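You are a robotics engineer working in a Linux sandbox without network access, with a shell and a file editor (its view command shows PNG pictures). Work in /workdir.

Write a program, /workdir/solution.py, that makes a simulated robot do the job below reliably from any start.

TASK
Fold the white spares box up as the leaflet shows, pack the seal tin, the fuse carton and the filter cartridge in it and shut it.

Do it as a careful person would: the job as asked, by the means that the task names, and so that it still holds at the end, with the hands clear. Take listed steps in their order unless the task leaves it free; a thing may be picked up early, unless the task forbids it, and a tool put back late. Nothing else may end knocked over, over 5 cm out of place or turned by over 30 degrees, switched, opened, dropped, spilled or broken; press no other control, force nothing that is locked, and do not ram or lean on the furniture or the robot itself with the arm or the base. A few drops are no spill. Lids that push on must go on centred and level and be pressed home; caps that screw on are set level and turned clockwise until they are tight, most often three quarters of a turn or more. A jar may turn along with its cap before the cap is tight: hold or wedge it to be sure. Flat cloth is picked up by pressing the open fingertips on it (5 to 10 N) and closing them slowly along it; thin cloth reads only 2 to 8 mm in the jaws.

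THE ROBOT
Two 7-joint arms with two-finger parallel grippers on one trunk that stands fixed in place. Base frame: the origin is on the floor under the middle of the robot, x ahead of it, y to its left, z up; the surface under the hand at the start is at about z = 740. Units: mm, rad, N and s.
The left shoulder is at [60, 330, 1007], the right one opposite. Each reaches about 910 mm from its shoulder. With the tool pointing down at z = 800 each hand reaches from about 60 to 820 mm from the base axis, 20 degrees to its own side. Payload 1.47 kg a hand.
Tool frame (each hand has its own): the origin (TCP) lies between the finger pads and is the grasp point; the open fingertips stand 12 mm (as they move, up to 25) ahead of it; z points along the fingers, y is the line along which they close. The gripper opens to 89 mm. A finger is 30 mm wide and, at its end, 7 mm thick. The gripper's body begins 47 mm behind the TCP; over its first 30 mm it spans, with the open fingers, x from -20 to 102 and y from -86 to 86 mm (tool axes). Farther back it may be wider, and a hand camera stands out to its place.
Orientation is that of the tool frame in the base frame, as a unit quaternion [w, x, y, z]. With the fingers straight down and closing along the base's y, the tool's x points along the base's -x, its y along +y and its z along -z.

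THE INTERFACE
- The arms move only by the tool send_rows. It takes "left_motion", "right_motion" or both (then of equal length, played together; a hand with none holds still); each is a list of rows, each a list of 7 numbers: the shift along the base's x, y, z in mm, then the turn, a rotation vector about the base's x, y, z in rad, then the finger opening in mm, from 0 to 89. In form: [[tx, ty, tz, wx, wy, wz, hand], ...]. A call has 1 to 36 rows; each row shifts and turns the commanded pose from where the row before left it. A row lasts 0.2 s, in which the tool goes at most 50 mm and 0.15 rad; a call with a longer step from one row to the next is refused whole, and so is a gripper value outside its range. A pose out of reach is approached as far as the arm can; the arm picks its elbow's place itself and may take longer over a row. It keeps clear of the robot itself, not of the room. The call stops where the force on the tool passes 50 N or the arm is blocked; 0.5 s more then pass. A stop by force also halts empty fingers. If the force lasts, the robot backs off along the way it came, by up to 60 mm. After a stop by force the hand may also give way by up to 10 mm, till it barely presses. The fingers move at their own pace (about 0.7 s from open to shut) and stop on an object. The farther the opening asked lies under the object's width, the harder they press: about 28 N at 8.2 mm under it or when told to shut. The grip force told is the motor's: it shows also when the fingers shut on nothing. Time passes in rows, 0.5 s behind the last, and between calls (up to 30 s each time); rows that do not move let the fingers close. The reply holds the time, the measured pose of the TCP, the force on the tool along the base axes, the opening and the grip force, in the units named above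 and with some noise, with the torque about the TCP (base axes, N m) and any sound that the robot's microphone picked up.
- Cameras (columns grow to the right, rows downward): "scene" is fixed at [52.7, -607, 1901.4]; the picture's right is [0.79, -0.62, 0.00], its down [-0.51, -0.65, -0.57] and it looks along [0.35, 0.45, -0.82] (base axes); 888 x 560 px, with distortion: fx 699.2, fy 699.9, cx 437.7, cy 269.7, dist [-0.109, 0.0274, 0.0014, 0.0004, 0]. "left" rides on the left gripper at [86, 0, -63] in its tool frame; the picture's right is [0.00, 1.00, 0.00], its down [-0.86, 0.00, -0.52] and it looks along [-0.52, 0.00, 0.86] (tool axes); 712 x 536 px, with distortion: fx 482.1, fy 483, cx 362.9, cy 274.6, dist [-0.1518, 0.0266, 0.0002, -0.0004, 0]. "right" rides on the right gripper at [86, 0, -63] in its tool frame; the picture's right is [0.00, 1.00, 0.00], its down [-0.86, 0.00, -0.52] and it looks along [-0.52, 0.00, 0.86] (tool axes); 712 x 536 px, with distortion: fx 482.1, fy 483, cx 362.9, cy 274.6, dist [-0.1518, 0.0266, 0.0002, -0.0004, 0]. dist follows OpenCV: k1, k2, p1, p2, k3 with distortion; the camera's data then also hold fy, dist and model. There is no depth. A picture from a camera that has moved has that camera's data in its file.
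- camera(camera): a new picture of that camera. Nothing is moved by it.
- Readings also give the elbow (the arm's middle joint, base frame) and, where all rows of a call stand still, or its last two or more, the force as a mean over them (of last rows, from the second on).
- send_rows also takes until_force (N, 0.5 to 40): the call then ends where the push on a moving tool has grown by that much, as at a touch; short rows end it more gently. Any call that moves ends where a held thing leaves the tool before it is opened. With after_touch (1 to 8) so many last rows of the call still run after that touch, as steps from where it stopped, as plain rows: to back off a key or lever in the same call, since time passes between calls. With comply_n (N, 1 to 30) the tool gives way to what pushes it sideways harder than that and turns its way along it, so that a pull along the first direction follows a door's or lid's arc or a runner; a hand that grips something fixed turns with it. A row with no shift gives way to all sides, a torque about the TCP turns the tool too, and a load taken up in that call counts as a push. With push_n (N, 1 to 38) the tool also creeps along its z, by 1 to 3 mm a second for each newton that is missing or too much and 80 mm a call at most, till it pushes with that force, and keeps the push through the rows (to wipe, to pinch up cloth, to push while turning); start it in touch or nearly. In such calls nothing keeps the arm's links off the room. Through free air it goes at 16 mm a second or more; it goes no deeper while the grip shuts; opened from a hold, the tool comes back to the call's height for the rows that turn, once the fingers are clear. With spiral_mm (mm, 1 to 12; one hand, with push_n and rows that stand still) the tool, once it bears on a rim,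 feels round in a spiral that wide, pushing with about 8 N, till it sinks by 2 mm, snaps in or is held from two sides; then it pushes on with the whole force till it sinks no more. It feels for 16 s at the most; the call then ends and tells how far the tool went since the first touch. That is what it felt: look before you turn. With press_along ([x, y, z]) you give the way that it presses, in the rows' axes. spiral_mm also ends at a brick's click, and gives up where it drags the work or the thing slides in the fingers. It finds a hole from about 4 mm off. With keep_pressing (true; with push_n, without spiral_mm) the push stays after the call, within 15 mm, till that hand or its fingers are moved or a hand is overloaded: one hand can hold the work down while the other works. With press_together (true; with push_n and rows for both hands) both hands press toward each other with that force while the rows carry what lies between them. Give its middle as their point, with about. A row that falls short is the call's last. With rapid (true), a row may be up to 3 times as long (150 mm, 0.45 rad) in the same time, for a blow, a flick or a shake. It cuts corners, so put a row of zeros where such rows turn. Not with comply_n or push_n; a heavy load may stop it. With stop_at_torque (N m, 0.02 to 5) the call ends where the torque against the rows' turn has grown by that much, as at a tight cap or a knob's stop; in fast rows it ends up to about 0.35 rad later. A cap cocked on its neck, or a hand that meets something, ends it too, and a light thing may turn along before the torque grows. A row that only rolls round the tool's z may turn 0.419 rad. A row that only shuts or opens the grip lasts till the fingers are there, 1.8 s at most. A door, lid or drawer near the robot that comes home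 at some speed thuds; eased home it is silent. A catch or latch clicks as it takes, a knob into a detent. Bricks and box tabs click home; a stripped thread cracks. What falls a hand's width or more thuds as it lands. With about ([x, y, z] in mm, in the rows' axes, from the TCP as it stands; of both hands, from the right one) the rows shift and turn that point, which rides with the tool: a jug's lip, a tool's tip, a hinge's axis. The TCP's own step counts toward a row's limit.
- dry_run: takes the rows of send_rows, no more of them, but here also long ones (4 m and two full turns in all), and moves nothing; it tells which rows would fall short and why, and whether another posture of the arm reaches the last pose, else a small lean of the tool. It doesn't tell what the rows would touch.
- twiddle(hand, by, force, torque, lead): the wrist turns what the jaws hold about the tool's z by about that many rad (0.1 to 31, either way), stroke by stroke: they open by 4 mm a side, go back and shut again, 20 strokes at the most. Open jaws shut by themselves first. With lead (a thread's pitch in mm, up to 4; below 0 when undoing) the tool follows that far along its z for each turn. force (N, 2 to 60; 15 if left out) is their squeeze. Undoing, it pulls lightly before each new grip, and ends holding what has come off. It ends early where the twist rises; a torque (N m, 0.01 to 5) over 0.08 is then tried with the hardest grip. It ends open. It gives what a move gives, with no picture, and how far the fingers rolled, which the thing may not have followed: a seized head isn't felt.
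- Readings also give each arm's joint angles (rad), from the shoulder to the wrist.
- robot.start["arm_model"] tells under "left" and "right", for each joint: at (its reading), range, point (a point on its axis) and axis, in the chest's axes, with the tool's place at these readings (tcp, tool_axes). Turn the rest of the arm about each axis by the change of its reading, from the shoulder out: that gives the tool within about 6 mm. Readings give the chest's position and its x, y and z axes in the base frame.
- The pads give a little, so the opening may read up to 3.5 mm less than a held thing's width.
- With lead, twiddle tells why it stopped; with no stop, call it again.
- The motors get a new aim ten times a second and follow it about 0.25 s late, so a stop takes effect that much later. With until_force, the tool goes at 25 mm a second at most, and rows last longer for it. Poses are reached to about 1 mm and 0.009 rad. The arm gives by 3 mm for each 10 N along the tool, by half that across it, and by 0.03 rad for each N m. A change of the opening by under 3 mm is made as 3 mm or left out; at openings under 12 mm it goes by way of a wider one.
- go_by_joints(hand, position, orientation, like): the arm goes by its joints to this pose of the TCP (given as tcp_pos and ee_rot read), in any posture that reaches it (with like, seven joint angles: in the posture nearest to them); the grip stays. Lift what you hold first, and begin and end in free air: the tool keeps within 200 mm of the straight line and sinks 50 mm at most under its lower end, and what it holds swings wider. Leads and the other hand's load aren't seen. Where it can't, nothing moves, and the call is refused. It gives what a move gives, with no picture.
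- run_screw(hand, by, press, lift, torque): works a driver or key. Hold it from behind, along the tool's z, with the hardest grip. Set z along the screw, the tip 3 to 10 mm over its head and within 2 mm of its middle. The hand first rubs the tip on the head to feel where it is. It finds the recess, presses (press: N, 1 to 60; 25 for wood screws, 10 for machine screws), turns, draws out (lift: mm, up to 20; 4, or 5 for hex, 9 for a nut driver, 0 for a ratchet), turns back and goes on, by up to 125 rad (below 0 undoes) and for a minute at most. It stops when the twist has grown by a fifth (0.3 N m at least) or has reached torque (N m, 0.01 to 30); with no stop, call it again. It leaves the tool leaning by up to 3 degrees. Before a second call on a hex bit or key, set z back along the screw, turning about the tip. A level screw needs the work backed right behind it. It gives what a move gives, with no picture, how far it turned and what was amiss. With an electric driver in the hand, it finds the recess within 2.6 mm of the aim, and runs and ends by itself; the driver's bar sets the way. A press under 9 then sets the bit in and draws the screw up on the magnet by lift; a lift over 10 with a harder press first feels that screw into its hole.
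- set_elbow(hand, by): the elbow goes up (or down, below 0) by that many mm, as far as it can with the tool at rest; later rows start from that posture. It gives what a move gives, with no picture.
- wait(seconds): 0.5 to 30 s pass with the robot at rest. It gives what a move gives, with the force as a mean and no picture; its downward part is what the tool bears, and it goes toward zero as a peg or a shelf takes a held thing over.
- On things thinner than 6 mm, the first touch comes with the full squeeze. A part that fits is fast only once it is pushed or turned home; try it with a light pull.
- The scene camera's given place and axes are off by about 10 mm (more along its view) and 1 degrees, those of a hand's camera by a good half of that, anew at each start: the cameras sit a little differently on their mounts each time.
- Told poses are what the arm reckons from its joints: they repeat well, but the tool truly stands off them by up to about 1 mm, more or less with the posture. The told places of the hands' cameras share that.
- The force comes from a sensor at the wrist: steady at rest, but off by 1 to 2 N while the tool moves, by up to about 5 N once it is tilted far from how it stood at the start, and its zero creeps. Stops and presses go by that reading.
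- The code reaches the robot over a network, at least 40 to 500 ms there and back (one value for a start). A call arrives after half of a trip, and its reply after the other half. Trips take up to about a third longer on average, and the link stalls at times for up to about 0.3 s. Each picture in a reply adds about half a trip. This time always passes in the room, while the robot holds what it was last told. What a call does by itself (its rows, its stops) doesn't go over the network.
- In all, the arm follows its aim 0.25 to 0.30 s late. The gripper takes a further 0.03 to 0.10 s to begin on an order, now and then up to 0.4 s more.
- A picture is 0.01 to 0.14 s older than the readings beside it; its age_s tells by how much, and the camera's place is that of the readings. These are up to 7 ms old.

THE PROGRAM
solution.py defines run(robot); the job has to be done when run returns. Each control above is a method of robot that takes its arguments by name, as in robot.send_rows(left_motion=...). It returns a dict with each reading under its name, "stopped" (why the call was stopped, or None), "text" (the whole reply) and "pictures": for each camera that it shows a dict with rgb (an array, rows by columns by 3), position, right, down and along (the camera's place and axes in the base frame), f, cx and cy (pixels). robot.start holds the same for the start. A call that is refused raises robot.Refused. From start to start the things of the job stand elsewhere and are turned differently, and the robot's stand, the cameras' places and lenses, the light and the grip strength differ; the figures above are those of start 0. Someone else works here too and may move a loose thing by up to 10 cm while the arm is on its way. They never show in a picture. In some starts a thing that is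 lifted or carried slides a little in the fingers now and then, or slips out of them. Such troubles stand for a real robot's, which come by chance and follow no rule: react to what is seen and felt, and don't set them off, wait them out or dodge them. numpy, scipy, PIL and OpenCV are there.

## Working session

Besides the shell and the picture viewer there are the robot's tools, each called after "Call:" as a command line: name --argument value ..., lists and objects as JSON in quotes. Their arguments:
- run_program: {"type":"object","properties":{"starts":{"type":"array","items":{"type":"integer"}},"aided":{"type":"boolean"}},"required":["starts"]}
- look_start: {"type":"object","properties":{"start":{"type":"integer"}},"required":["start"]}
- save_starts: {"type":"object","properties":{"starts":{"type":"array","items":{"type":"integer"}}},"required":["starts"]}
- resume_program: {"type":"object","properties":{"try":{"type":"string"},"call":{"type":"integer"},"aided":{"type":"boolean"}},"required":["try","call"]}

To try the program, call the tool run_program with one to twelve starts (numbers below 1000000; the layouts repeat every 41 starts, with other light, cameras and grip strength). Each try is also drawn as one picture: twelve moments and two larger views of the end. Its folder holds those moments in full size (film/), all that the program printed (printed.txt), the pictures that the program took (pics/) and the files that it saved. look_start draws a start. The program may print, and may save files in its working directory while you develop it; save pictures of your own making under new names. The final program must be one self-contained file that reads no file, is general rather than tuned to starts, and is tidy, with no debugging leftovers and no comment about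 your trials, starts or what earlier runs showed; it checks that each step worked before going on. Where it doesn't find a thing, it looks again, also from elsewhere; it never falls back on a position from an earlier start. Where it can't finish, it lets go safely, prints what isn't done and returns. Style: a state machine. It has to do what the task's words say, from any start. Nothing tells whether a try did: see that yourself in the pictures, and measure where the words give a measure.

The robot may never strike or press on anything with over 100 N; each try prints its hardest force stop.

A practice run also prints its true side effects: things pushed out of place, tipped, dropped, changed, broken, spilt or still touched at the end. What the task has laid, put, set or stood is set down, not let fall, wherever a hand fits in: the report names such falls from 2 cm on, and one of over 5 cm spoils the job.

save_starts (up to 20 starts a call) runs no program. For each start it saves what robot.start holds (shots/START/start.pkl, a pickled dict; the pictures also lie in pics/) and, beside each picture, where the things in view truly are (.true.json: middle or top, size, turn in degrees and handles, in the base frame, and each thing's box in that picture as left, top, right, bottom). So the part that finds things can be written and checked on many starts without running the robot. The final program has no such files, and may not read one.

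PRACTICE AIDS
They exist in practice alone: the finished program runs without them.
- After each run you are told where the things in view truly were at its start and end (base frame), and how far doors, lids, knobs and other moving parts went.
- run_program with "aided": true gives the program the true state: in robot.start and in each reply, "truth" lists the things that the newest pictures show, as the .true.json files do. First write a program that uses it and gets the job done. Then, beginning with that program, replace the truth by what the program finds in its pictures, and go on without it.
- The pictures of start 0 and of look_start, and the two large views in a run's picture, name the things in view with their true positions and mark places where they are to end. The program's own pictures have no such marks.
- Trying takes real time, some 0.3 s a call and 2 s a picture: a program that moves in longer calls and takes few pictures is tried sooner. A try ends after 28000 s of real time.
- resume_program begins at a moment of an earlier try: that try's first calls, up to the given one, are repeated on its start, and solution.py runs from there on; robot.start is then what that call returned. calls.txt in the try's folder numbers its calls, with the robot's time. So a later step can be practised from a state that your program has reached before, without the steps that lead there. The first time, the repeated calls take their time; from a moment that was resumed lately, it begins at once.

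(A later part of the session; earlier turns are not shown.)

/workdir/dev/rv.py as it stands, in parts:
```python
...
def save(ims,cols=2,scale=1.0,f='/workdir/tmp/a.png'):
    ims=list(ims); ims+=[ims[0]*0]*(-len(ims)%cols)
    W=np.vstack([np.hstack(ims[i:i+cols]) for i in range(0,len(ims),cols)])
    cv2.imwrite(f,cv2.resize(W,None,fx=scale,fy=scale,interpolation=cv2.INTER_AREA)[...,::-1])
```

View /tmp/m122b.png

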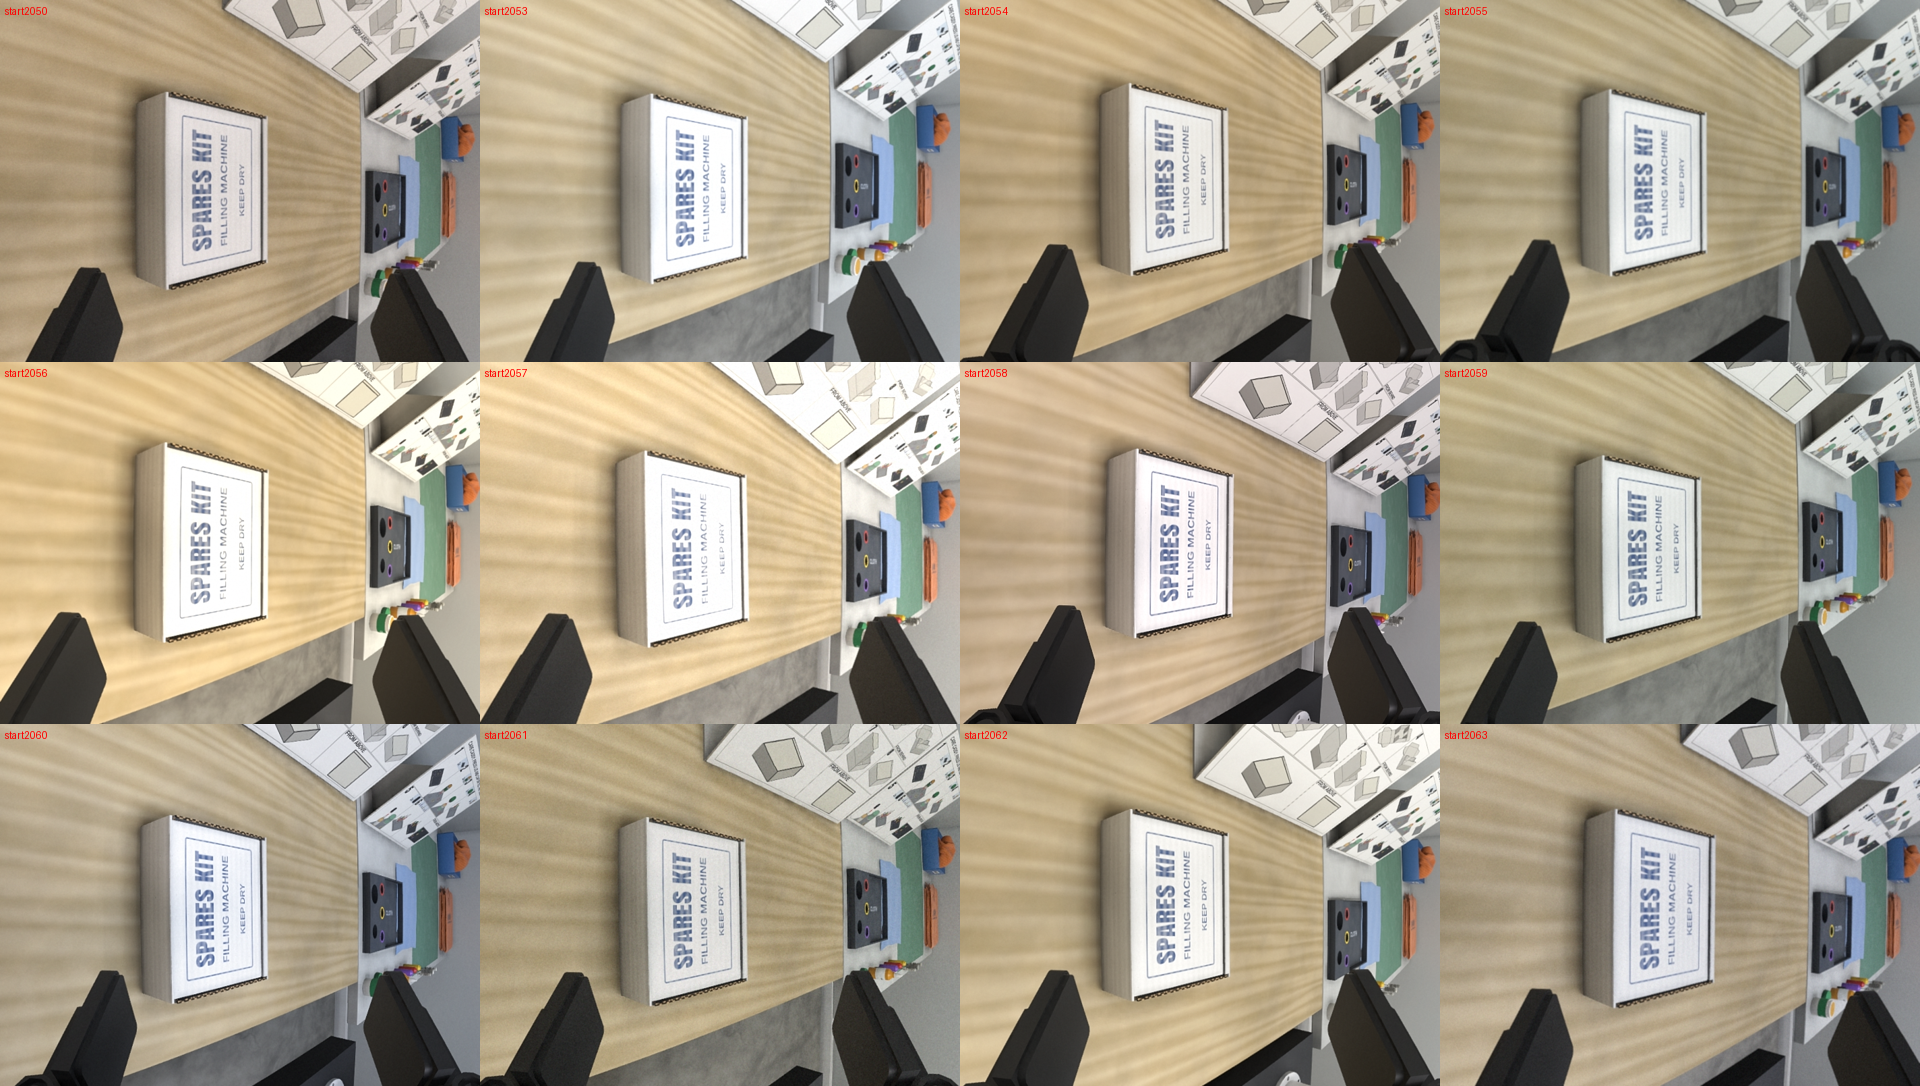

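Call:
run_program --starts '[2064,2065,2066,2068,2069,2070,2071,2074,2076,2077,2078,2082]'

```text
start 2064: the program ran to its end; ended at 596 s after 317 calls; force stops 0; side effects: none; picture: runs/123_start2064/film.png
truly, at the start (base frame, mm): white spares box middle [530.0, 95.0, 741.0], turned -65.0 degrees; seal tin middle [486.0, -126.0, 750.0], turned 81.0 degrees; white spares box inside top [532.0, 95.0, 743.0], turned -65.0 degrees; fuse carton middle [680.0, -90.0, 750.0], turned -43.0 degrees; filter cartridge middle [630.0, -275.0, 750.0], turned 164.0 degrees; white spares box left front ear middle [401.0, 152.0, 741.0], turned to -0.0 degrees (shut 90.0, open 0.0); white spares box left side middle [485.0, 192.0, 741.0], turned to -0.0 degrees (shut 90.0, open 0.0); white spares box front wall middle [447.0, 55.0, 741.0], turned to -0.0 degrees (shut 90.0, open 0.0); white spares box wall top middle [421.0, 43.0, 741.0], turned to -0.0 degrees (shut 90.0, open 0.0); white spares box left back ear middle [568.0, 230.0, 741.0], turned to 0.0 degrees (shut 90.0, open 0.0); white spares box inner wall middle [395.0, 31.0, 741.0], turned to -0.0 degrees (shut 90.0, open 0.0); white spares box back wall middle [614.0, 134.0, 741.0], turned to -0.0 degrees (shut 90.0, open 0.0); worn seal middle [572.0, 338.0, 745.0], turned 90.0 degrees; white spares box right front ear middle [492.0, -42.0, 741.0], turned to -0.0 degrees (shut 90.0, open 0.0); white spares box right side middle [576.0, -2.0, 741.0], turned to -0.0 degrees (shut 90.0, open 0.0); white spares box left lid wing middle [654.0, 259.0, 741.0], turned to 0.0 degrees (shut 90.0, open 0.0)
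truly, at the end (base frame, mm): white spares box middle [554.0, -19.0, 741.0], turned 1.0 degrees; knurled piston nut middle [642.0, 463.0, 872.0], turned -90.0 degrees; follower plate middle [642.0, 463.0, 858.0], turned 90.0 degrees; grease tub middle [382.0, -570.0, 764.0], turned -90.0 degrees; new seal middle [642.0, 463.0, 847.0], turned 90.0 degrees; guide ring middle [642.0, 463.0, 834.0], turned 90.0 degrees; new seal middle [642.0, 463.0, 820.0], turned 90.0 degrees; worn seal middle [572.0, 338.0, 745.0], turned 90.0 degrees
truly, parts that move: white spares box left front ear turns from 90 (shut) to 0 (open) degrees: -0 at the start, -17.6 to 152.7 on the way, 89.6 at the end; white spares box left side turns from 90 (shut) to 0 (open) degrees: -0 at the start, -0 to 143.3 on the way, 89.6 at the end; white spares box front wall turns from 90 (shut) to 0 (open) degrees: -0 at the start, -0.1 to 90.5 on the way, 89.4 at the end; white spares box wall top turns from 90 (shut) to 0 (open) degrees: -0 at the start, -0 to 97.8 on the way, 89.7 at the end; white spares box left back ear turns from 90 (shut) to 0 (open) degrees: 0 at the start, -17.6 to 163.9 on the way, 89.4 at the end; white spares box inner wall turns from 90 (shut) to 0 (open) degrees: -0 at the start, -0.1 to 108.9 on the way, 89.6 at the end; white spares box back wall turns from 90 (shut) to 0 (open) degrees: -0 at the start, -0.4 to 90.5 on the way, 87.5 at the end; white spares box right front ear turns from 90 (shut) to 0 (open) degrees: -0 at the start, -32.5 to 156.2 on the way, 89.6 at the end
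The box is folded, packed and shut.

start 2065: the program ran to its end; ended at 664 s after 327 calls; force stops 0; side effects: none; picture: runs/123_start2065/film.png
truly, at the start (base frame, mm): white spares box middle [441.0, 52.0, 741.0], turned -100.0 degrees; seal tin middle [482.0, -196.0, 750.0], turned 169.0 degrees; white spares box inside top [443.0, 51.0, 743.0], turned -100.0 degrees; fuse carton middle [320.0, -130.0, 750.0], turned 36.0 degrees; filter cartridge middle [574.0, -186.0, 750.0], turned 169.0 degrees; white spares box left side middle [461.0, 157.0, 741.0], turned to -0.0 degrees (shut 90.0, open 0.0); white spares box back wall middle [532.0, 35.0, 741.0], turned to -0.0 degrees (shut 90.0, open 0.0); white spares box front wall middle [350.0, 68.0, 741.0], turned to -0.0 degrees (shut 90.0, open 0.0); white spares box left back ear middle [551.0, 140.0, 741.0], turned to 0.0 degrees (shut 90.0, open 0.0); white spares box left front ear middle [370.0, 174.0, 741.0], turned to -0.0 degrees (shut 90.0, open 0.0); white spares box wall top middle [322.0, 74.0, 741.0], turned to -0.0 degrees (shut 90.0, open 0.0); white spares box right side middle [422.0, -54.0, 741.0], turned to -0.0 degrees (shut 90.0, open 0.0); white spares box inner wall middle [294.0, 79.0, 741.0], turned to -0.0 degrees (shut 90.0, open 0.0); white spares box right back ear middle [512.0, -70.0, 741.0], turned to 0.0 degrees (shut 90.0, open 0.0); white spares box right front ear middle [331.0, -37.0, 741.0], turned to -0.0 degrees (shut 90.0, open 0.0); white spares box lid middle [618.0, 19.0, 741.0], turned to -0.0 degrees (shut 90.0, open 0.0)
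truly, at the end (base frame, mm): white spares box middle [458.0, -71.0, 741.0], turned -1.0 degrees; knurled piston nut middle [492.0, 413.0, 872.0], turned -90.0 degrees; follower plate middle [492.0, 413.0, 858.0], turned 90.0 degrees; new seal middle [492.0, 413.0, 847.0], turned 90.0 degrees; guide ring middle [492.0, 413.0, 834.0], turned 90.0 degrees; new seal middle [492.0, 413.0, 820.0], turned 90.0 degrees; worn seal middle [422.0, 288.0, 745.0], turned 90.0 degrees; scrap tray middle [492.0, 553.0, 754.0], turned -90.0 degrees; worn seal middle [512.0, 288.0, 745.0], turned 90.0 degrees; grease tub middle [232.0, -620.0, 764.0], turned -90.0 degrees; white spares box wall top middle [457.0, -134.0, 793.0], turned to 83.6 degrees (shut 90.0, open 0.0)
truly, parts that move: white spares box left side turns from 90 (shut) to 0 (open) degrees: -0 at the start, -0 to 145.3 on the way, 89.2 at the end; white spares box back wall turns from 90 (shut) to 0 (open) degrees: -0 at the start, -0.5 to 90.5 on the way, 87.5 at the end; white spares box front wall turns from 90 (shut) to 0 (open) degrees: -0 at the start, -0.1 to 90.6 on the way, 89.5 at the end; white spares box left back ear turns from 90 (shut) to 0 (open) degrees: 0 at the start, -22.4 to 163.4 on the way, 89.5 at the end; white spares box left front ear turns from 90 (shut) to 0 (open) degrees: -0 at the start, -22.5 to 152.9 on the way, 89.6 at the end; white spares box wall top turns from 90 (shut) to 0 (open) degrees: -0 at the start, -0 to 87.6 on the way, 83.6 at the end; white spares box right side turns from 90 (shut) to 0 (open) degrees: -0 at the start, -0 to 146.4 on the way, 89.7 at the end; white spares box inner wall turns from 90 (shut) to 0 (open) degrees: -0 at the start, -0 to 125.4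 on the way, 95.6 at the end
The box is folded, packed and shut.

start 2066: the program ran to its end; ended at 680 s after 342 calls; force stops 0; side effects: none; picture: runs/123_start2066/film.png
truly, at the start (base frame, mm): white spares box middle [522.0, 93.0, 741.0], turned -85.0 degrees; seal tin middle [495.0, -168.0, 750.0], turned 32.0 degrees; white spares box inside top [524.0, 93.0, 743.0], turned -85.0 degrees; fuse carton middle [384.0, -198.0, 750.0], turned -92.0 degrees; filter cartridge middle [567.0, -125.0, 750.0], turned -179.0 degrees; white spares box front wall middle [430.0, 85.0, 741.0], turned to -0.0 degrees (shut 90.0, open 0.0); white spares box wall top middle [402.0, 82.0, 741.0], turned to -0.0 degrees (shut 90.0, open 0.0); white spares box left front ear middle [420.0, 191.0, 741.0], turned to -0.0 degrees (shut 90.0, open 0.0); white spares box inner wall middle [373.0, 79.0, 741.0], turned to -0.0 degrees (shut 90.0, open 0.0); white spares box left side middle [512.0, 200.0, 741.0], turned to -0.0 degrees (shut 90.0, open 0.0); white spares box right front ear middle [440.0, -22.0, 741.0], turned to -0.0 degrees (shut 90.0, open 0.0); white spares box right side middle [532.0, -14.0, 741.0], turned to -0.0 degrees (shut 90.0, open 0.0); white spares box back wall middle [614.0, 101.0, 741.0], turned to -0.0 degrees (shut 90.0, open 0.0); white spares box left back ear middle [604.0, 208.0, 741.0], turned to 0.0 degrees (shut 90.0, open 0.0); white spares box right back ear middle [623.0, -5.0, 741.0], turned to 0.0 degrees (shut 90.0, open 0.0); white spares box lid middle [701.0, 109.0, 741.0], turned to -0.0 degrees (shut 90.0, open 0.0)
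truly, at the end (base frame, mm): white spares box middle [472.0, 22.0, 741.0], turned 0.0 degrees; knurled piston nut middle [492.0, 513.0, 872.0], turned -90.0 degrees; follower plate middle [492.0, 513.0, 858.0], turned 90.0 degrees; grease tub middle [232.0, -520.0, 764.0], turned -90.0 degrees; worn seal middle [512.0, 388.0, 745.0], turned 90.0 degrees; care caddy middle [412.0, -645.0, 750.0], turned -90.0 degrees; oil bottle middle [232.0, -668.0, 785.0], turned -90.0 degrees; scrap tray middle [492.0, 653.0, 754.0], turned -90.0 degrees
truly, parts that move: white spares box front wall turns from 90 (shut) to 0 (open) degrees: -0 at the start, -0.1 to 90.5 on the way, 89.4 at the end; white spares box wall top turns from 90 (shut) to 0 (open) degrees: -0 at the start, -0 to 97.8 on the way, 91.5 at the end; white spares box left front ear turns from 90 (shut) to 0 (open) degrees: -0 at the start, -25.6 to 155 on the way, 89.6 at the end; white spares box inner wall turns from 90 (shut) to 0 (open) degrees: -0 at the start, -0 to 110.2 on the way, 87.7 at the end; white spares box left side turns from 90 (shut) to 0 (open) degrees: -0 at the start, -0.1 to 146.4 on the way, 89.4 at the end; white spares box right front ear turns from 90 (shut) to 0 (open) degrees: -0 at the start, -25.6 to 153.5 on the way, 89.6 at the end; white spares box right side turns from 90 (shut) to 0 (open) degrees: -0 at the start, -0 to 146.5 on the way, 90.6 at the end; white spares box back wall turns from 90 (shut) to 0 (open) degrees: -0 at the start, -0.6 to 90.5 on the way, 87.5 at the end
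Trouble in pack: the seal tin is not between the fingers
The box is folded, packed and shut.

start 2068: the program ran to its end; ended at 716 s after 348 calls; force stops 2, the hardest at 56 N; side effects: none; picture: runs/123_start2068/film.png
truly, at the start (base frame, mm): white spares box middle [460.0, 173.0, 741.0], turned -84.0 degrees; seal tin middle [407.0, -59.0, 750.0], turned -41.0 degrees; white spares box inside top [461.0, 173.0, 743.0], turned -84.0 degrees; fuse carton middle [559.0, -133.0, 750.0], turned -4.0 degrees; filter cartridge middle [410.0, -140.0, 750.0], turned -43.0 degrees; white spares box front wall middle [368.0, 163.0, 741.0], turned to -0.0 degrees (shut 90.0, open 0.0); white spares box wall top middle [339.0, 160.0, 741.0], turned to -0.0 degrees (shut 90.0, open 0.0); white spares box left side middle [449.0, 279.0, 741.0], turned to -0.0 degrees (shut 90.0, open 0.0); white spares box right side middle [470.0, 66.0, 741.0], turned to -0.0 degrees (shut 90.0, open 0.0); white spares box inner wall middle [311.0, 157.0, 741.0], turned to -0.0 degrees (shut 90.0, open 0.0); white spares box back wall middle [551.0, 182.0, 741.0], turned to -0.0 degrees (shut 90.0, open 0.0); white spares box left front ear middle [357.0, 270.0, 741.0], turned to -0.0 degrees (shut 90.0, open 0.0); white spares box right front ear middle [378.0, 57.0, 741.0], turned to -0.0 degrees (shut 90.0, open 0.0); white spares box left back ear middle [540.0, 288.0, 741.0], turned to 0.0 degrees (shut 90.0, open 0.0); white spares box right back ear middle [562.0, 76.0, 741.0], turned to 0.0 degrees (shut 90.0, open 0.0); box leaflet middle [771.0, -244.0, 873.0], turned -90.0 degrees
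truly, at the end (base frame, mm): white spares box middle [474.0, 15.0, 741.0], turned -6.0 degrees; knurled piston nut middle [492.0, 513.0, 872.0], turned -90.0 degrees; follower plate middle [492.0, 513.0, 858.0], turned 90.0 degrees; new seal middle [492.0, 513.0, 847.0], turned 90.0 degrees; guide ring middle [492.0, 513.0, 834.0], turned 90.0 degrees; new seal middle [492.0, 513.0, 820.0], turned 90.0 degrees; worn seal middle [422.0, 388.0, 745.0], turned 90.0 degrees; grease tub middle [232.0, -520.0, 764.0], turned -90.0 degrees; worn seal middle [512.0, 388.0, 745.0], turned 90.0 degrees; care caddy middle [412.0, -645.0, 750.0], turned -90.0 degrees; oil bottle middle [232.0, -668.0, 785.0], turned -90.0 degrees; scrap tray middle [492.0, 653.0, 754.0], turned -90.0 degrees
truly, parts that move: white spares box front wall turns from 90 (shut) to 0 (open) degrees: -0 at the start, -0.1 to 90.5 on the way, 89.4 at the end; white spares box wall top turns from 90 (shut) to 0 (open) degrees: -0 at the start, -0 to 93.5 on the way, 88 at the end; white spares box left side turns from 90 (shut) to 0 (open) degrees: -0 at the start, -0 to 147.7 on the way, 89.3 at the end; white spares box right side turns from 90 (shut) to 0 (open) degrees: -0 at the start, -0.1 to 142.8 on the way, 89.7 at the end; white spares box inner wall turns from 90 (shut) to 0 (open) degrees: -0 at the start, -0 to 109.4 on the way, 91.2 at the end; white spares box back wall turns from 90 (shut) to 0 (open) degrees: -0 at the start, -0.5 to 90.5 on the way, 87.5 at the end; white spares box left front ear turns from 90 (shut) to 0 (open) degrees: -0 at the start, -28.9 to 150.9 on the way, 89.6 at the end; white spares box right front ear turns from 90 (shut) to 0 (open) degrees: -0 at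 the start, -16.5 to 156.4 on the way, 89.6 at the end
Trouble in crease: the arm stopped in row 14 (left hand): the force on the tool passed its limit at 56 N (the readings are from after the stop); the commanded pose is now the measured one
The box is folded, packed and shut.

start 2069: the program ran to its end; ended at 658 s after 332 calls; force stops 0; side effects: none; picture: runs/123_start2069/film.png
truly, at the start (base frame, mm): white spares box middle [497.0, 161.0, 741.0], turned -103.0 degrees; seal tin middle [528.0, -171.0, 750.0], turned 33.0 degrees; white spares box inside top [498.0, 161.0, 743.0], turned -103.0 degrees; fuse carton middle [404.0, -10.0, 750.0], turned -161.0 degrees; filter cartridge middle [637.0, -87.0, 750.0], turned 172.0 degrees; white spares box front wall middle [406.0, 181.0, 741.0], turned to -0.0 degrees (shut 90.0, open 0.0); white spares box wall top middle [378.0, 188.0, 741.0], turned to -0.0 degrees (shut 90.0, open 0.0); white spares box inner wall middle [351.0, 194.0, 741.0], turned to -0.0 degrees (shut 90.0, open 0.0); white spares box left front ear middle [430.0, 286.0, 741.0], turned to -0.0 degrees (shut 90.0, open 0.0); white spares box left side middle [520.0, 266.0, 741.0], turned to -0.0 degrees (shut 90.0, open 0.0); white spares box right front ear middle [383.0, 77.0, 741.0], turned to -0.0 degrees (shut 90.0, open 0.0); white spares box right side middle [473.0, 57.0, 741.0], turned to -0.0 degrees (shut 90.0, open 0.0); white spares box right back ear middle [563.0, 37.0, 741.0], turned to 0.0 degrees (shut 90.0, open 0.0); white spares box back wall middle [587.0, 141.0, 741.0], turned to -0.0 degrees (shut 90.0, open 0.0); white spares box left back ear middle [609.0, 246.0, 741.0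], turned to 0.0 degrees (shut 90.0, open 0.0); worn seal middle [522.0, 388.0, 745.0], turned 90.0 degrees
truly, at the end (base frame, mm): white spares box middle [506.0, 22.0, 741.0], turned -1.0 degrees; knurled piston nut middle [592.0, 513.0, 872.0], turned -90.0 degrees; follower plate middle [592.0, 513.0, 858.0], turned 90.0 degrees; new seal middle [592.0, 513.0, 847.0], turned 90.0 degrees; grease tub middle [332.0, -520.0, 764.0], turned -90.0 degrees; guide ring middle [592.0, 513.0, 834.0], turned 90.0 degrees; oil bottle middle [332.0, -668.0, 785.0], turned -90.0 degrees; care caddy middle [512.0, -645.0, 750.0], turned -90.0 degrees
truly, parts that move: white spares box front wall turns from 90 (shut) to 0 (open) degrees: -0 at the start, -0.1 to 90.5 on the way, 89.4 at the end; white spares box wall top turns from 90 (shut) to 0 (open) degrees: -0 at the start, -0 to 97.7 on the way, 89.5 at the end; white spares box inner wall turns from 90 (shut) to 0 (open) degrees: -0 at the start, -0.1 to 110.3 on the way, 89.7 at the end; white spares box left front ear turns from 90 (shut) to 0 (open) degrees: -0 at the start, -25.3 to 154.7 on the way, 89.6 at the end; white spares box left side turns from 90 (shut) to 0 (open) degrees: -0 at the start, -0 to 146.2 on the way, 91.1 at the end; white spares box right front ear turns from 90 (shut) to 0 (open) degrees: -0 at the start, -21.6 to 154.1 on the way, 89.6 at the end; white spares box right side turns from 90 (shut) to 0 (open) degrees: -0 at the start, -0.1 to 145 on the way, 89.6 at the end; white spares box right back ear turns from 90 (shut) to 0 (open) degrees: 0 at the start, -21.6 to 162.4 on the way, 89.4 at the end
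The box is folded, packed and shut.

start 2070: the program ran to its end; ended at 732 s after 408 calls; force stops 0; side effects: none; picture: runs/123_start2070/film.png
truly, at the start (base frame, mm): white spares box middle [580.0, 123.0, 741.0], turned 66.0 degrees; seal tin middle [670.0, -108.0, 750.0], turned -144.0 degrees; white spares box inside top [578.0, 124.0, 743.0], turned 66.0 degrees; fuse carton middle [466.0, -79.0, 750.0], turned -24.0 degrees; filter cartridge middle [434.0, -173.0, 750.0], turned -100.0 degrees; white spares box lid middle [416.0, 197.0, 741.0], turned to -0.0 degrees (shut 90.0, open 0.0); white spares box back wall middle [496.0, 161.0, 741.0], turned to -0.0 degrees (shut 90.0, open 0.0); white spares box left lid wing middle [374.0, 110.0, 741.0], turned to 0.0 degrees (shut 90.0, open 0.0); white spares box left back ear middle [452.0, 63.0, 741.0], turned to 0.0 degrees (shut 90.0, open 0.0); white spares box lid flap middle [341.0, 230.0, 741.0], turned to 0.0 degrees (shut 90.0, open 0.0); white spares box right lid wing middle [453.0, 285.0, 741.0], turned to 0.0 degrees (shut 90.0, open 0.0); white spares box right back ear middle [540.0, 258.0, 741.0], turned to 0.0 degrees (shut 90.0, open 0.0); white spares box left side middle [536.0, 25.0, 741.0], turned to -0.0 degrees (shut 90.0, open 0.0); white spares box right side middle [624.0, 221.0, 741.0], turned to -0.0 degrees (shut 90.0, open 0.0); white spares box front wall middle [664.0, 85.0, 741.0], turned to -0.0 degrees (shut 90.0, open 0.0); worn seal middle [472.0, 388.0, 745.0], turned 90.0 degrees
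truly, at the end (base frame, mm): white spares box middle [465.0, 21.0, 741.0], turned 1.0 degrees; knurled piston nut middle [542.0, 513.0, 872.0], turned -90.0 degrees; follower plate middle [542.0, 513.0, 858.0], turned 90.0 degrees; new seal middle [542.0, 513.0, 847.0], turned 90.0 degrees; guide ring middle [542.0, 513.0, 834.0], turned 90.0 degrees; new seal middle [542.0, 513.0, 820.0], turned 90.0 degrees; grease tub middle [282.0, -520.0, 764.0], turned -90.0 degrees; worn seal middle [472.0, 388.0, 745.0], turned 90.0 degrees; care caddy middle [462.0, -645.0, 750.0], turned -90.0 degrees; oil bottle middle [282.0, -668.0, 785.0], turned -90.0 degrees
truly, parts that move: white spares box lid turns from 90 (shut) to 0 (open) degrees: -0 at the start, -0.1 to 92.6 on the way, 92.6 at the end; white spares box back wall turns from 90 (shut) to 0 (open) degrees: -0 at the start, -0.6 to 90.5 on the way, 87.5 at the end; white spares box left lid wing turns from 90 (shut) to 0 (open) degrees: 0 at the start, 0 to 172 on the way, 97.4 at the end; white spares box left back ear turns from 90 (shut) to 0 (open) degrees: 0 at the start, -24.5 to 163.4 on the way, 89.4 at the end; white spares box lid flap turns from 90 (shut) to 0 (open) degrees: 0 at the start, 0 to 101.4 on the way, 87.1 at the end; white spares box right lid wing turns from 90 (shut) to 0 (open) degrees: 0 at the start, 0 to 172 on the way, 97.4 at the end; white spares box right back ear turns from 90 (shut) to 0 (open) degrees: 0 at the start, -25.3 to 161.9 on the way, 89.4 at the end; white spares box left side turns from 90 (shut) to 0 (open) degrees: -0 at the start, -0.1 to 146.2 on the way, 89.4 at the end
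The box is folded, packed and shut.

start 2071: the program ran to its end; ended at 650 s after 334 calls; force stops 0; side effects: none; picture: runs/123_start2071/film.png
truly, at the start (base frame, mm): white spares box middle [385.0, 100.0, 741.0], turned -88.0 degrees; seal tin middle [424.0, -128.0, 750.0], turned -60.0 degrees; white spares box inside top [387.0, 100.0, 743.0], turned -88.0 degrees; fuse carton middle [331.0, -146.0, 750.0], turned -96.0 degrees; filter cartridge middle [520.0, -154.0, 750.0], turned 75.0 degrees; white spares box back wall middle [478.0, 104.0, 741.0], turned to -0.0 degrees (shut 90.0, open 0.0); white spares box left back ear middle [473.0, 211.0, 741.0], turned to 0.0 degrees (shut 90.0, open 0.0); white spares box left side middle [381.0, 207.0, 741.0], turned to -0.0 degrees (shut 90.0, open 0.0); white spares box lid middle [565.0, 108.0, 741.0], turned to -0.0 degrees (shut 90.0, open 0.0); white spares box right back ear middle [481.0, -3.0, 741.0], turned to 0.0 degrees (shut 90.0, open 0.0); white spares box right side middle [390.0, -7.0, 741.0], turned to -0.0 degrees (shut 90.0, open 0.0); white spares box left lid wing middle [564.0, 204.0, 741.0], turned to 0.0 degrees (shut 90.0, open 0.0); white spares box front wall middle [293.0, 96.0, 741.0], turned to -0.0 degrees (shut 90.0, open 0.0); white spares box right lid wing middle [571.0, 12.0, 741.0], turned to 0.0 degrees (shut 90.0, open 0.0); white spares box left front ear middle [289.0, 203.0, 741.0], turned to -0.0 degrees (shut 90.0, open 0.0); white spares box wall top middle [264.0, 95.0, 741.0], turned to -0.0 degrees (shut 90.0, open 0.0)
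truly, at the end (base frame, mm): white spares box middle [458.0, -19.0, 741.0], turned 2.0 degrees; worn seal middle [422.0, 338.0, 745.0], turned 90.0 degrees; grease tub middle [232.0, -570.0, 764.0], turned -90.0 degrees; care caddy middle [412.0, -695.0, 750.0], turned -90.0 degrees
truly, parts that move: white spares box back wall turns from 90 (shut) to 0 (open) degrees: -0 at the start, -0.4 to 90.5 on the way, 87.5 at the end; white spares box left back ear turns from 90 (shut) to 0 (open) degrees: 0 at the start, -19.9 to 164.6 on the way, 89.4 at the end; white spares box left side turns from 90 (shut) to 0 (open) degrees: -0 at the start, -0.1 to 144.3 on the way, 89.5 at the end; white spares box lid turns from 90 (shut) to 0 (open) degrees: -0 at the start, -0.1 to 92.5 on the way, 92.5 at the end; white spares box right back ear turns from 90 (shut) to 0 (open) degrees: 0 at the start, -27.3 to 162.1 on the way, 89.4 at the end; white spares box right side turns from 90 (shut) to 0 (open) degrees: -0 at the start, -0 to 147 on the way, 89.3 at the end; white spares box left lid wing turns from 90 (shut) to 0 (open) degrees: 0 at the start, 0 to 172 on the way, 97.4 at the end; white spares box front wall turns from 90 (shut) to 0 (open) degrees: -0 at the start, -0.1 to 90.5 on the way, 89.4 at the end
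The box is folded, packed and shut.

start 2074: the program ran to its end; ended at 658 s after 346 calls; force stops 0; side effects: none; picture: runs/123_start2074/film.png
truly, at the start (base frame, mm): white spares box middle [420.0, 84.0, 741.0], turned -108.0 degrees; seal tin middle [621.0, -193.0, 750.0], turned 154.0 degrees; white spares box inside top [422.0, 84.0, 743.0], turned -108.0 degrees; fuse carton middle [512.0, -194.0, 750.0], turned -94.0 degrees; filter cartridge middle [378.0, -111.0, 750.0], turned 116.0 degrees; white spares box left side middle [454.0, 186.0, 741.0], turned to -0.0 degrees (shut 90.0, open 0.0); white spares box left front ear middle [366.0, 215.0, 741.0], turned to -0.0 degrees (shut 90.0, open 0.0); white spares box left back ear middle [541.0, 158.0, 741.0], turned to 0.0 degrees (shut 90.0, open 0.0); white spares box front wall middle [333.0, 113.0, 741.0], turned to -0.0 degrees (shut 90.0, open 0.0); white spares box back wall middle [508.0, 56.0, 741.0], turned to -0.0 degrees (shut 90.0, open 0.0); white spares box wall top middle [305.0, 122.0, 741.0], turned to -0.0 degrees (shut 90.0, open 0.0); white spares box inner wall middle [278.0, 131.0, 741.0], turned to -0.0 degrees (shut 90.0, open 0.0); white spares box right side middle [387.0, -18.0, 741.0], turned to -0.0 degrees (shut 90.0, open 0.0); white spares box left lid wing middle [623.0, 119.0, 741.0], turned to 0.0 degrees (shut 90.0, open 0.0); white spares box lid middle [591.0, 29.0, 741.0], turned to -0.0 degrees (shut 90.0, open 0.0); white spares box right front ear middle [299.0, 11.0, 741.0], turned to -0.0 degrees (shut 90.0, open 0.0)
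truly, at the end (base frame, mm): white spares box middle [467.0, 22.0, 741.0], turned 0.0 degrees; knurled piston nut middle [542.0, 513.0, 872.0], turned -90.0 degrees; follower plate middle [542.0, 513.0, 858.0], turned 90.0 degrees; new seal middle [542.0, 513.0, 847.0], turned 90.0 degrees; guide ring middle [542.0, 513.0, 834.0], turned 90.0 degrees; new seal middle [542.0, 513.0, 820.0], turned 90.0 degrees; grease tub middle [282.0, -520.0, 764.0], turned -90.0 degrees; worn seal middle [472.0, 388.0, 745.0], turned 90.0 degrees; worn seal middle [562.0, 388.0, 745.0], turned 90.0 degrees; care caddy middle [462.0, -645.0, 750.0], turned -90.0 degrees; oil bottle middle [282.0, -668.0, 785.0], turned -90.0 degrees
truly, parts that move: white spares box left side turns from 90 (shut) to 0 (open) degrees: -0 at the start, -0 to 146.5 on the way, 89.3 at the end; white spares box left front ear turns from 90 (shut) to 0 (open) degrees: -0 at the start, -25.8 to 153.9 on the way, 89.6 at the end; white spares box left back ear turns from 90 (shut) to 0 (open) degrees: 0 at the start, -25.8 to 162.1 on the way, 89.4 at the end; white spares box front wall turns from 90 (shut) to 0 (open) degrees: -0 at the start, -0.1 to 90.5 on the way, 89.4 at the end; white spares box back wall turns from 90 (shut) to 0 (open) degrees: -0 at the start, -0.2 to 90.5 on the way, 87.6 at the end; white spares box wall top turns from 90 (shut) to 0 (open) degrees: -0 at the start, -0 to 97.7 on the way, 90.7 at the end; white spares box inner wall turns from 90 (shut) to 0 (open) degrees: -0 at the start, -0 to 109.9 on the way, 88.5 at the end; white spares box right side turns from 90 (shut) to 0 (open) degrees: -0 at the start, -0.1 to 145.5 on the way, 89.5 at the end
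The box is folded, packed and shut.

start 2076: the program ran to its end; ended at 594 s after 337 calls; force stops 0; side effects: none; picture: runs/123_start2076/film.png
truly, at the start (base frame, mm): white spares box middle [539.0, 55.0, 741.0], turned -92.0 degrees; seal tin middle [623.0, -129.0, 750.0], turned 12.0 degrees; white spares box inside top [541.0, 55.0, 743.0], turned -92.0 degrees; fuse carton middle [494.0, -146.0, 750.0], turned -100.0 degrees; filter cartridge middle [582.0, -306.0, 750.0], turned 65.0 degrees; white spares box left front ear middle [451.0, 166.0, 741.0], turned to -0.0 degrees (shut 90.0, open 0.0); white spares box front wall middle [447.0, 59.0, 741.0], turned to -0.0 degrees (shut 90.0, open 0.0); white spares box wall top middle [418.0, 60.0, 741.0], turned to -0.0 degrees (shut 90.0, open 0.0); white spares box inner wall middle [390.0, 61.0, 741.0], turned to -0.0 degrees (shut 90.0, open 0.0); white spares box left side middle [543.0, 163.0, 741.0], turned to -0.0 degrees (shut 90.0, open 0.0); worn seal middle [522.0, 288.0, 745.0], turned 90.0 degrees; white spares box right front ear middle [443.0, -48.0, 741.0], turned to -0.0 degrees (shut 90.0, open 0.0); white spares box left back ear middle [635.0, 159.0, 741.0], turned to 0.0 degrees (shut 90.0, open 0.0); white spares box back wall middle [631.0, 52.0, 741.0], turned to -0.0 degrees (shut 90.0, open 0.0); white spares box right side middle [535.0, -52.0, 741.0], turned to -0.0 degrees (shut 90.0, open 0.0); knurled piston nut middle [592.0, 413.0, 872.0], turned -90.0 degrees
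truly, at the end (base frame, mm): white spares box middle [509.0, -66.0, 741.0], turned 0.0 degrees; white spares box inside top [509.0, -65.0, 743.0], turned 0.0 degrees; grease tub middle [332.0, -620.0, 764.0], turned -90.0 degrees; worn seal middle [522.0, 288.0, 745.0], turned 90.0 degrees
truly, parts that move: white spares box left front ear turns from 90 (shut) to 0 (open) degrees: -0 at the start, -24.3 to 154.5 on the way, 89.6 at the end; white spares box front wall turns from 90 (shut) to 0 (open) degrees: -0 at the start, -0.1 to 90.6 on the way, 89.4 at the end; white spares box wall top turns from 90 (shut) to 0 (open) degrees: -0 at the start, -0.1 to 98.4 on the way, 91 at the end; white spares box inner wall turns from 90 (shut) to 0 (open) degrees: -0 at the start, -0 to 109.9 on the way, 88.2 at the end; white spares box left side turns from 90 (shut) to 0 (open) degrees: -0 at the start, -0 to 145.9 on the way, 90.3 at the end; white spares box right front ear turns from 90 (shut) to 0 (open) degrees: -0 at the start, -22.5 to 154.1 on the way, 89.6 at the end; white spares box left back ear turns from 90 (shut) to 0 (open) degrees: 0 at the start, -24.3 to 161.9 on the way, 89.5 at the end; white spares box back wall turns from 90 (shut) to 0 (open) degrees: -0 at the start, -0.5 to 90.5 on the way, 87.6 at the end
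The box is folded, packed and shut.

start 2077: the program ran to its end; ended at 644 s after 340 calls; force stops 0; side effects: none; picture: runs/123_start2077/film.png
truly, at the start (base frame, mm): white spares box middle [505.0, 71.0, 741.0], turned -64.0 degrees; seal tin middle [393.0, -173.0, 750.0], turned -160.0 degrees; white spares box inside top [506.0, 71.0, 743.0], turned -64.0 degrees; fuse carton middle [570.0, -185.0, 750.0], turned 12.0 degrees; filter cartridge middle [650.0, -107.0, 750.0], turned 90.0 degrees; white spares box left side middle [459.0, 167.0, 741.0], turned to -0.0 degrees (shut 90.0, open 0.0); white spares box left front ear middle [375.0, 127.0, 741.0], turned to -0.0 degrees (shut 90.0, open 0.0); white spares box front wall middle [422.0, 31.0, 741.0], turned to -0.0 degrees (shut 90.0, open 0.0); white spares box left back ear middle [542.0, 207.0, 741.0], turned to 0.0 degrees (shut 90.0, open 0.0); white spares box wall top middle [396.0, 18.0, 741.0], turned to -0.0 degrees (shut 90.0, open 0.0); white spares box back wall middle [588.0, 110.0, 741.0], turned to -0.0 degrees (shut 90.0, open 0.0); white spares box inner wall middle [370.0, 6.0, 741.0], turned to -0.0 degrees (shut 90.0, open 0.0); white spares box right side middle [551.0, -26.0, 741.0], turned to -0.0 degrees (shut 90.0, open 0.0); white spares box right front ear middle [468.0, -66.0, 741.0], turned to -0.0 degrees (shut 90.0, open 0.0); white spares box left lid wing middle [628.0, 236.0, 741.0], turned to 0.0 degrees (shut 90.0, open 0.0); white spares box lid middle [667.0, 148.0, 741.0], turned to -0.0 degrees (shut 90.0, open 0.0)
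truly, at the end (base frame, mm): white spares box middle [468.0, 23.0, 741.0], turned 0.0 degrees; grease tub middle [282.0, -520.0, 764.0], turned -90.0 degrees; worn seal middle [472.0, 388.0, 745.0], turned 90.0 degrees; care caddy middle [462.0, -645.0, 750.0], turned -90.0 degrees; oil bottle middle [282.0, -668.0, 785.0], turned -90.0 degrees
truly, parts that move: white spares box left side turns from 90 (shut) to 0 (open) degrees: -0 at the start, -0 to 145.7 on the way, 89.8 at the end; white spares box left front ear turns from 90 (shut) to 0 (open) degrees: -0 at the start, -23.9 to 155.4 on the way, 89.6 at the end; white spares box front wall turns from 90 (shut) to 0 (open) degrees: -0 at the start, -0.1 to 90.5 on the way, 89.4 at the end; white spares box left back ear turns from 90 (shut) to 0 (open) degrees: 0 at the start, -23.9 to 164.3 on the way, 89.5 at the end; white spares box wall top turns from 90 (shut) to 0 (open) degrees: -0 at the start, -0 to 96.8 on the way, 90.2 at the end; white spares box back wall turns from 90 (shut) to 0 (open) degrees: -0 at the start, -0.4 to 90.5 on the way, 87.5 at the end; white spares box inner wall turns from 90 (shut) to 0 (open) degrees: -0 at the start, -0 to 109.6 on the way, 89 at the end; white spares box right side turns from 90 (shut) to 0 (open) degrees: -0 at the start, -0.1 to 145 on the way, 90.3 at the end
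The box is folded, packed and shut.

start 2078: the program ran to its end; ended at 690 s after 342 calls; force stops 0; side effects: none; picture: runs/123_start2078/film.png
truly, at the start (base frame, mm): white spares box middle [569.0, 183.0, 741.0], turned -95.0 degrees; seal tin middle [451.0, -93.0, 750.0], turned 156.0 degrees; white spares box inside top [570.0, 183.0, 743.0], turned -95.0 degrees; fuse carton middle [642.0, -61.0, 750.0], turned 148.0 degrees; filter cartridge middle [610.0, -161.0, 750.0], turned -14.0 degrees; white spares box left front ear middle [486.0, 297.0, 741.0], turned to -0.0 degrees (shut 90.0, open 0.0); white spares box front wall middle [477.0, 191.0, 741.0], turned to -0.0 degrees (shut 90.0, open 0.0); white spares box wall top middle [448.0, 193.0, 741.0], turned to -0.0 degrees (shut 90.0, open 0.0); white spares box inner wall middle [420.0, 196.0, 741.0], turned to -0.0 degrees (shut 90.0, open 0.0); white spares box left side middle [578.0, 290.0, 741.0], turned to -0.0 degrees (shut 90.0, open 0.0); worn seal middle [522.0, 388.0, 745.0], turned 90.0 degrees; white spares box right front ear middle [467.0, 84.0, 741.0], turned to -0.0 degrees (shut 90.0, open 0.0); worn seal middle [612.0, 388.0, 745.0], turned 90.0 degrees; white spares box right side middle [560.0, 76.0, 741.0], turned to -0.0 degrees (shut 90.0, open 0.0); follower plate middle [592.0, 512.0, 858.0], turned 90.0 degrees; white spares box left back ear middle [669.0, 282.0, 741.0], turned to 0.0 degrees (shut 90.0, open 0.0)
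truly, at the end (base frame, mm): white spares box middle [505.0, 20.0, 741.0], turned 0.0 degrees; grease tub middle [332.0, -520.0, 764.0], turned -90.0 degrees; oil bottle middle [332.0, -668.0, 785.0], turned -90.0 degrees; care caddy middle [512.0, -645.0, 750.0], turned -90.0 degrees
truly, parts that move: white spares box left front ear turns from 90 (shut) to 0 (open) degrees: -0 at the start, -24.8 to 154 on the way, 89.6 at the end; white spares box front wall turns from 90 (shut) to 0 (open) degrees: -0 at the start, -0.1 to 90.5 on the way, 89.4 at the end; white spares box wall top turns from 90 (shut) to 0 (open) degrees: -0 at the start, -0 to 97.6 on the way, 91.4 at the end; white spares box inner wall turns from 90 (shut) to 0 (open) degrees: -0 at the start, -0.1 to 110.2 on the way, 87.8 at the end; white spares box left side turns from 90 (shut) to 0 (open) degrees: -0 at the start, -0 to 146.1 on the way, 89.7 at the end; white spares box right front ear turns from 90 (shut) to 0 (open) degrees: -0 at the start, -19.9 to 155.8 on the way, 89.6 at the end; white spares box right side turns from 90 (shut) to 0 (open) degrees: -0 at the start, -0.1 to 144.3 on the way, 90 at the end; white spares box left back ear turns from 90 (shut) to 0 (open) degrees: 0 at the start, -24.8 to 162.9 on the way, 89.4 at the end
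The box is folded, packed and shut.

start 2082: the program ran to its end; ended at 806 s after 373 calls; force stops 0; side effects: none; picture: runs/123_start2082/film.png
truly, at the start (base frame, mm): white spares box middle [591.0, 226.0, 741.0], turned -76.0 degrees; seal tin middle [506.0, -44.0, 750.0], turned 62.0 degrees; white spares box inside top [593.0, 227.0, 743.0], turned -76.0 degrees; fuse carton middle [408.0, 61.0, 750.0], turned 15.0 degrees; filter cartridge middle [584.0, 41.0, 750.0], turned 94.0 degrees; white spares box right front ear middle [528.0, 99.0, 741.0], turned to -0.0 degrees (shut 90.0, open 0.0); box leaflet middle [722.0, -129.0, 873.0], turned -89.0 degrees; white spares box inner wall middle [446.0, 189.0, 741.0], turned to -0.0 degrees (shut 90.0, open 0.0); white spares box wall top middle [474.0, 196.0, 741.0], turned to -0.0 degrees (shut 90.0, open 0.0); white spares box right side middle [618.0, 122.0, 741.0], turned to -0.0 degrees (shut 90.0, open 0.0); white spares box left front ear middle [475.0, 307.0, 741.0], turned to -0.0 degrees (shut 90.0, open 0.0); white spares box front wall middle [502.0, 203.0, 741.0], turned to -0.0 degrees (shut 90.0, open 0.0); white spares box left side middle [565.0, 330.0, 741.0], turned to -0.0 degrees (shut 90.0, open 0.0); white spares box right back ear middle [707.0, 145.0, 741.0], turned to 0.0 degrees (shut 90.0, open 0.0); worn seal middle [472.0, 488.0, 745.0], turned 90.0 degrees; white spares box left back ear middle [654.0, 353.0, 741.0], turned to 0.0 degrees (shut 90.0, open 0.0)
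truly, at the end (base frame, mm): white spares box middle [457.0, 22.0, 741.0], turned 0.0 degrees; grease tub middle [282.0, -420.0, 764.0], turned -90.0 degrees; oil bottle middle [282.0, -568.0, 785.0], turned -90.0 degrees; care caddy middle [462.0, -545.0, 750.0], turned -90.0 degrees; purple nozzle brush middle [282.0, -675.0, 793.0], turned -90.0 degrees
truly, parts that move: white spares box right front ear turns from 90 (shut) to 0 (open) degrees: -0 at the start, -22.1 to 154.5 on the way, 89.6 at the end; white spares box inner wall turns from 90 (shut) to 0 (open) degrees: -0 at the start, -0 to 110.3 on the way, 89.8 at the end; white spares box wall top turns from 90 (shut) to 0 (open) degrees: -0 at the start, -0 to 91.6 on the way, 89.4 at the end; white spares box right side turns from 90 (shut) to 0 (open) degrees: -0 at the start, -0.1 to 145.1 on the way, 89.9 at the end; white spares box left front ear turns from 90 (shut) to 0 (open) degrees: -0 at the start, -27.6 to 155.4 on the way, 89.6 at the end; white spares box front wall turns from 90 (shut) to 0 (open) degrees: -0 at the start, -0.1 to 90.5 on the way, 89.4 at the end; white spares box left side turns from 90 (shut) to 0 (open) degrees: -0 at the start, -0.1 to 147 on the way, 89.3 at the end; white spares box right back ear turns from 90 (shut) to 0 (open) degrees: 0 at the start, -22 to 162.7 on the way, 89.5 at the end
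The box is folded, packed and shut.
```

```bash
cd /workdir; python -c "
from PIL import Image, ImageDraw
import glob
ds=sorted(glob.glob('runs/123_start*'))
out=Image.new('RGB',(480*4,362*3))
for i,d in enumerate(ds):
    ps=sorted(glob.glob(d+'/pics/*.png')+glob.glob(d+'/pics/*.jpg'))
    ps=[p for p in ps if 'scene' not in p]
    im=Image.open(ps[-1]).convert('RGB').resize((480,362))
    ImageDraw.Draw(im).text((5,5),d[-9:],fill=(255,0,0))
    out.paste(im,((i%4)*480,(i//4)*362))
out.save('/tmp/m123b.png')
"; head -c 1500 runs/123_start2068/calls.txt; echo; grep -n -i -E "stop|limit" runs/123_start2068/calls.txt | cut -c1-300 | head; cat runs/123_start2068/printed.txt
```

```text
1 1.8 s send_rows
2 6.2 s go_by_joints
3 10.4 s go_by_joints
4 10.7 s camera
5 11.3 s camera
6 15.2 s send_rows
7 15.5 s camera
8 21.1 s send_rows
9 21.3 s camera
10 25.2 s send_rows
11 25.5 s camera
12 30.9 s send_rows
13 31.2 s camera
14 38.0 s send_rows
15 38.3 s camera
16 38.8 s camera
17 40.2 s send_rows
18 41.8 s send_rows
19 43.2 s send_rows
20 44.7 s send_rows
21 45.9 s send_rows
22 47.5 s send_rows
23 48.9 s send_rows
24 55.0 s send_rows
25 56.0 s send_rows
26 57.2 s send_rows
27 60.8 s send_rows
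28 62.5 s go_by_joints
29 63.8 s go_by_joints
30 64.1 s camera
31 64.5 s camera
32 70.2 s send_rows
33 70.5 s camera
34 71.0 s camera
35 72.3 s send_rows
36 74.0 s send_rows
37 75.4 s send_rows
38 77.2 s send_rows
39 79.5 s send_rows
40 81.8 s send_rows
41 83.0 s send_rows
42 84.0 s send_rows
43 86.8 s send_rows
44 88.8 s send_rows
45 93.7 s send_rows
46 95.7 s send_rows
47 98.5 s send_rows
48 99.8 s send_rows
49 101.0 s send_rows
50 105.2 s send_rows
51 105.5 s camera
52 106.0 s camera
53 107.3 s send_rows
54 109.5 s send_rows
55 111.0 s send_rows
56 112.4 s send_rows
57 114.2 s send_rows
58 116.4 s send_rows
59 119.1 s send_rows
60 120.4 s send_rows
61 123.2 s send_rows
62 125.0 s send_rows
63 129.8 s send_rows
64 131.8 s send_rows
65 134.0 s send_rows
66 135.6 s send_rows
67 137.8 s send_rows
68 142.6 s send_rows
69 144.1 s go_by_joints
70 145.4 s go_by_joints
71 145.7 s camera
72 146.2 s camera
73 151.9 s send_rows
74 152.2 s camera
75 152.7 s camera
76 154.0 s send_rows
Trouble in crease: the arm stopped in row 14 (left hand): the force on the tool passed its limit at 56 N (the readings are from after the stop); the commanded pose is now the measured one
The box is folded, packed and shut.
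```

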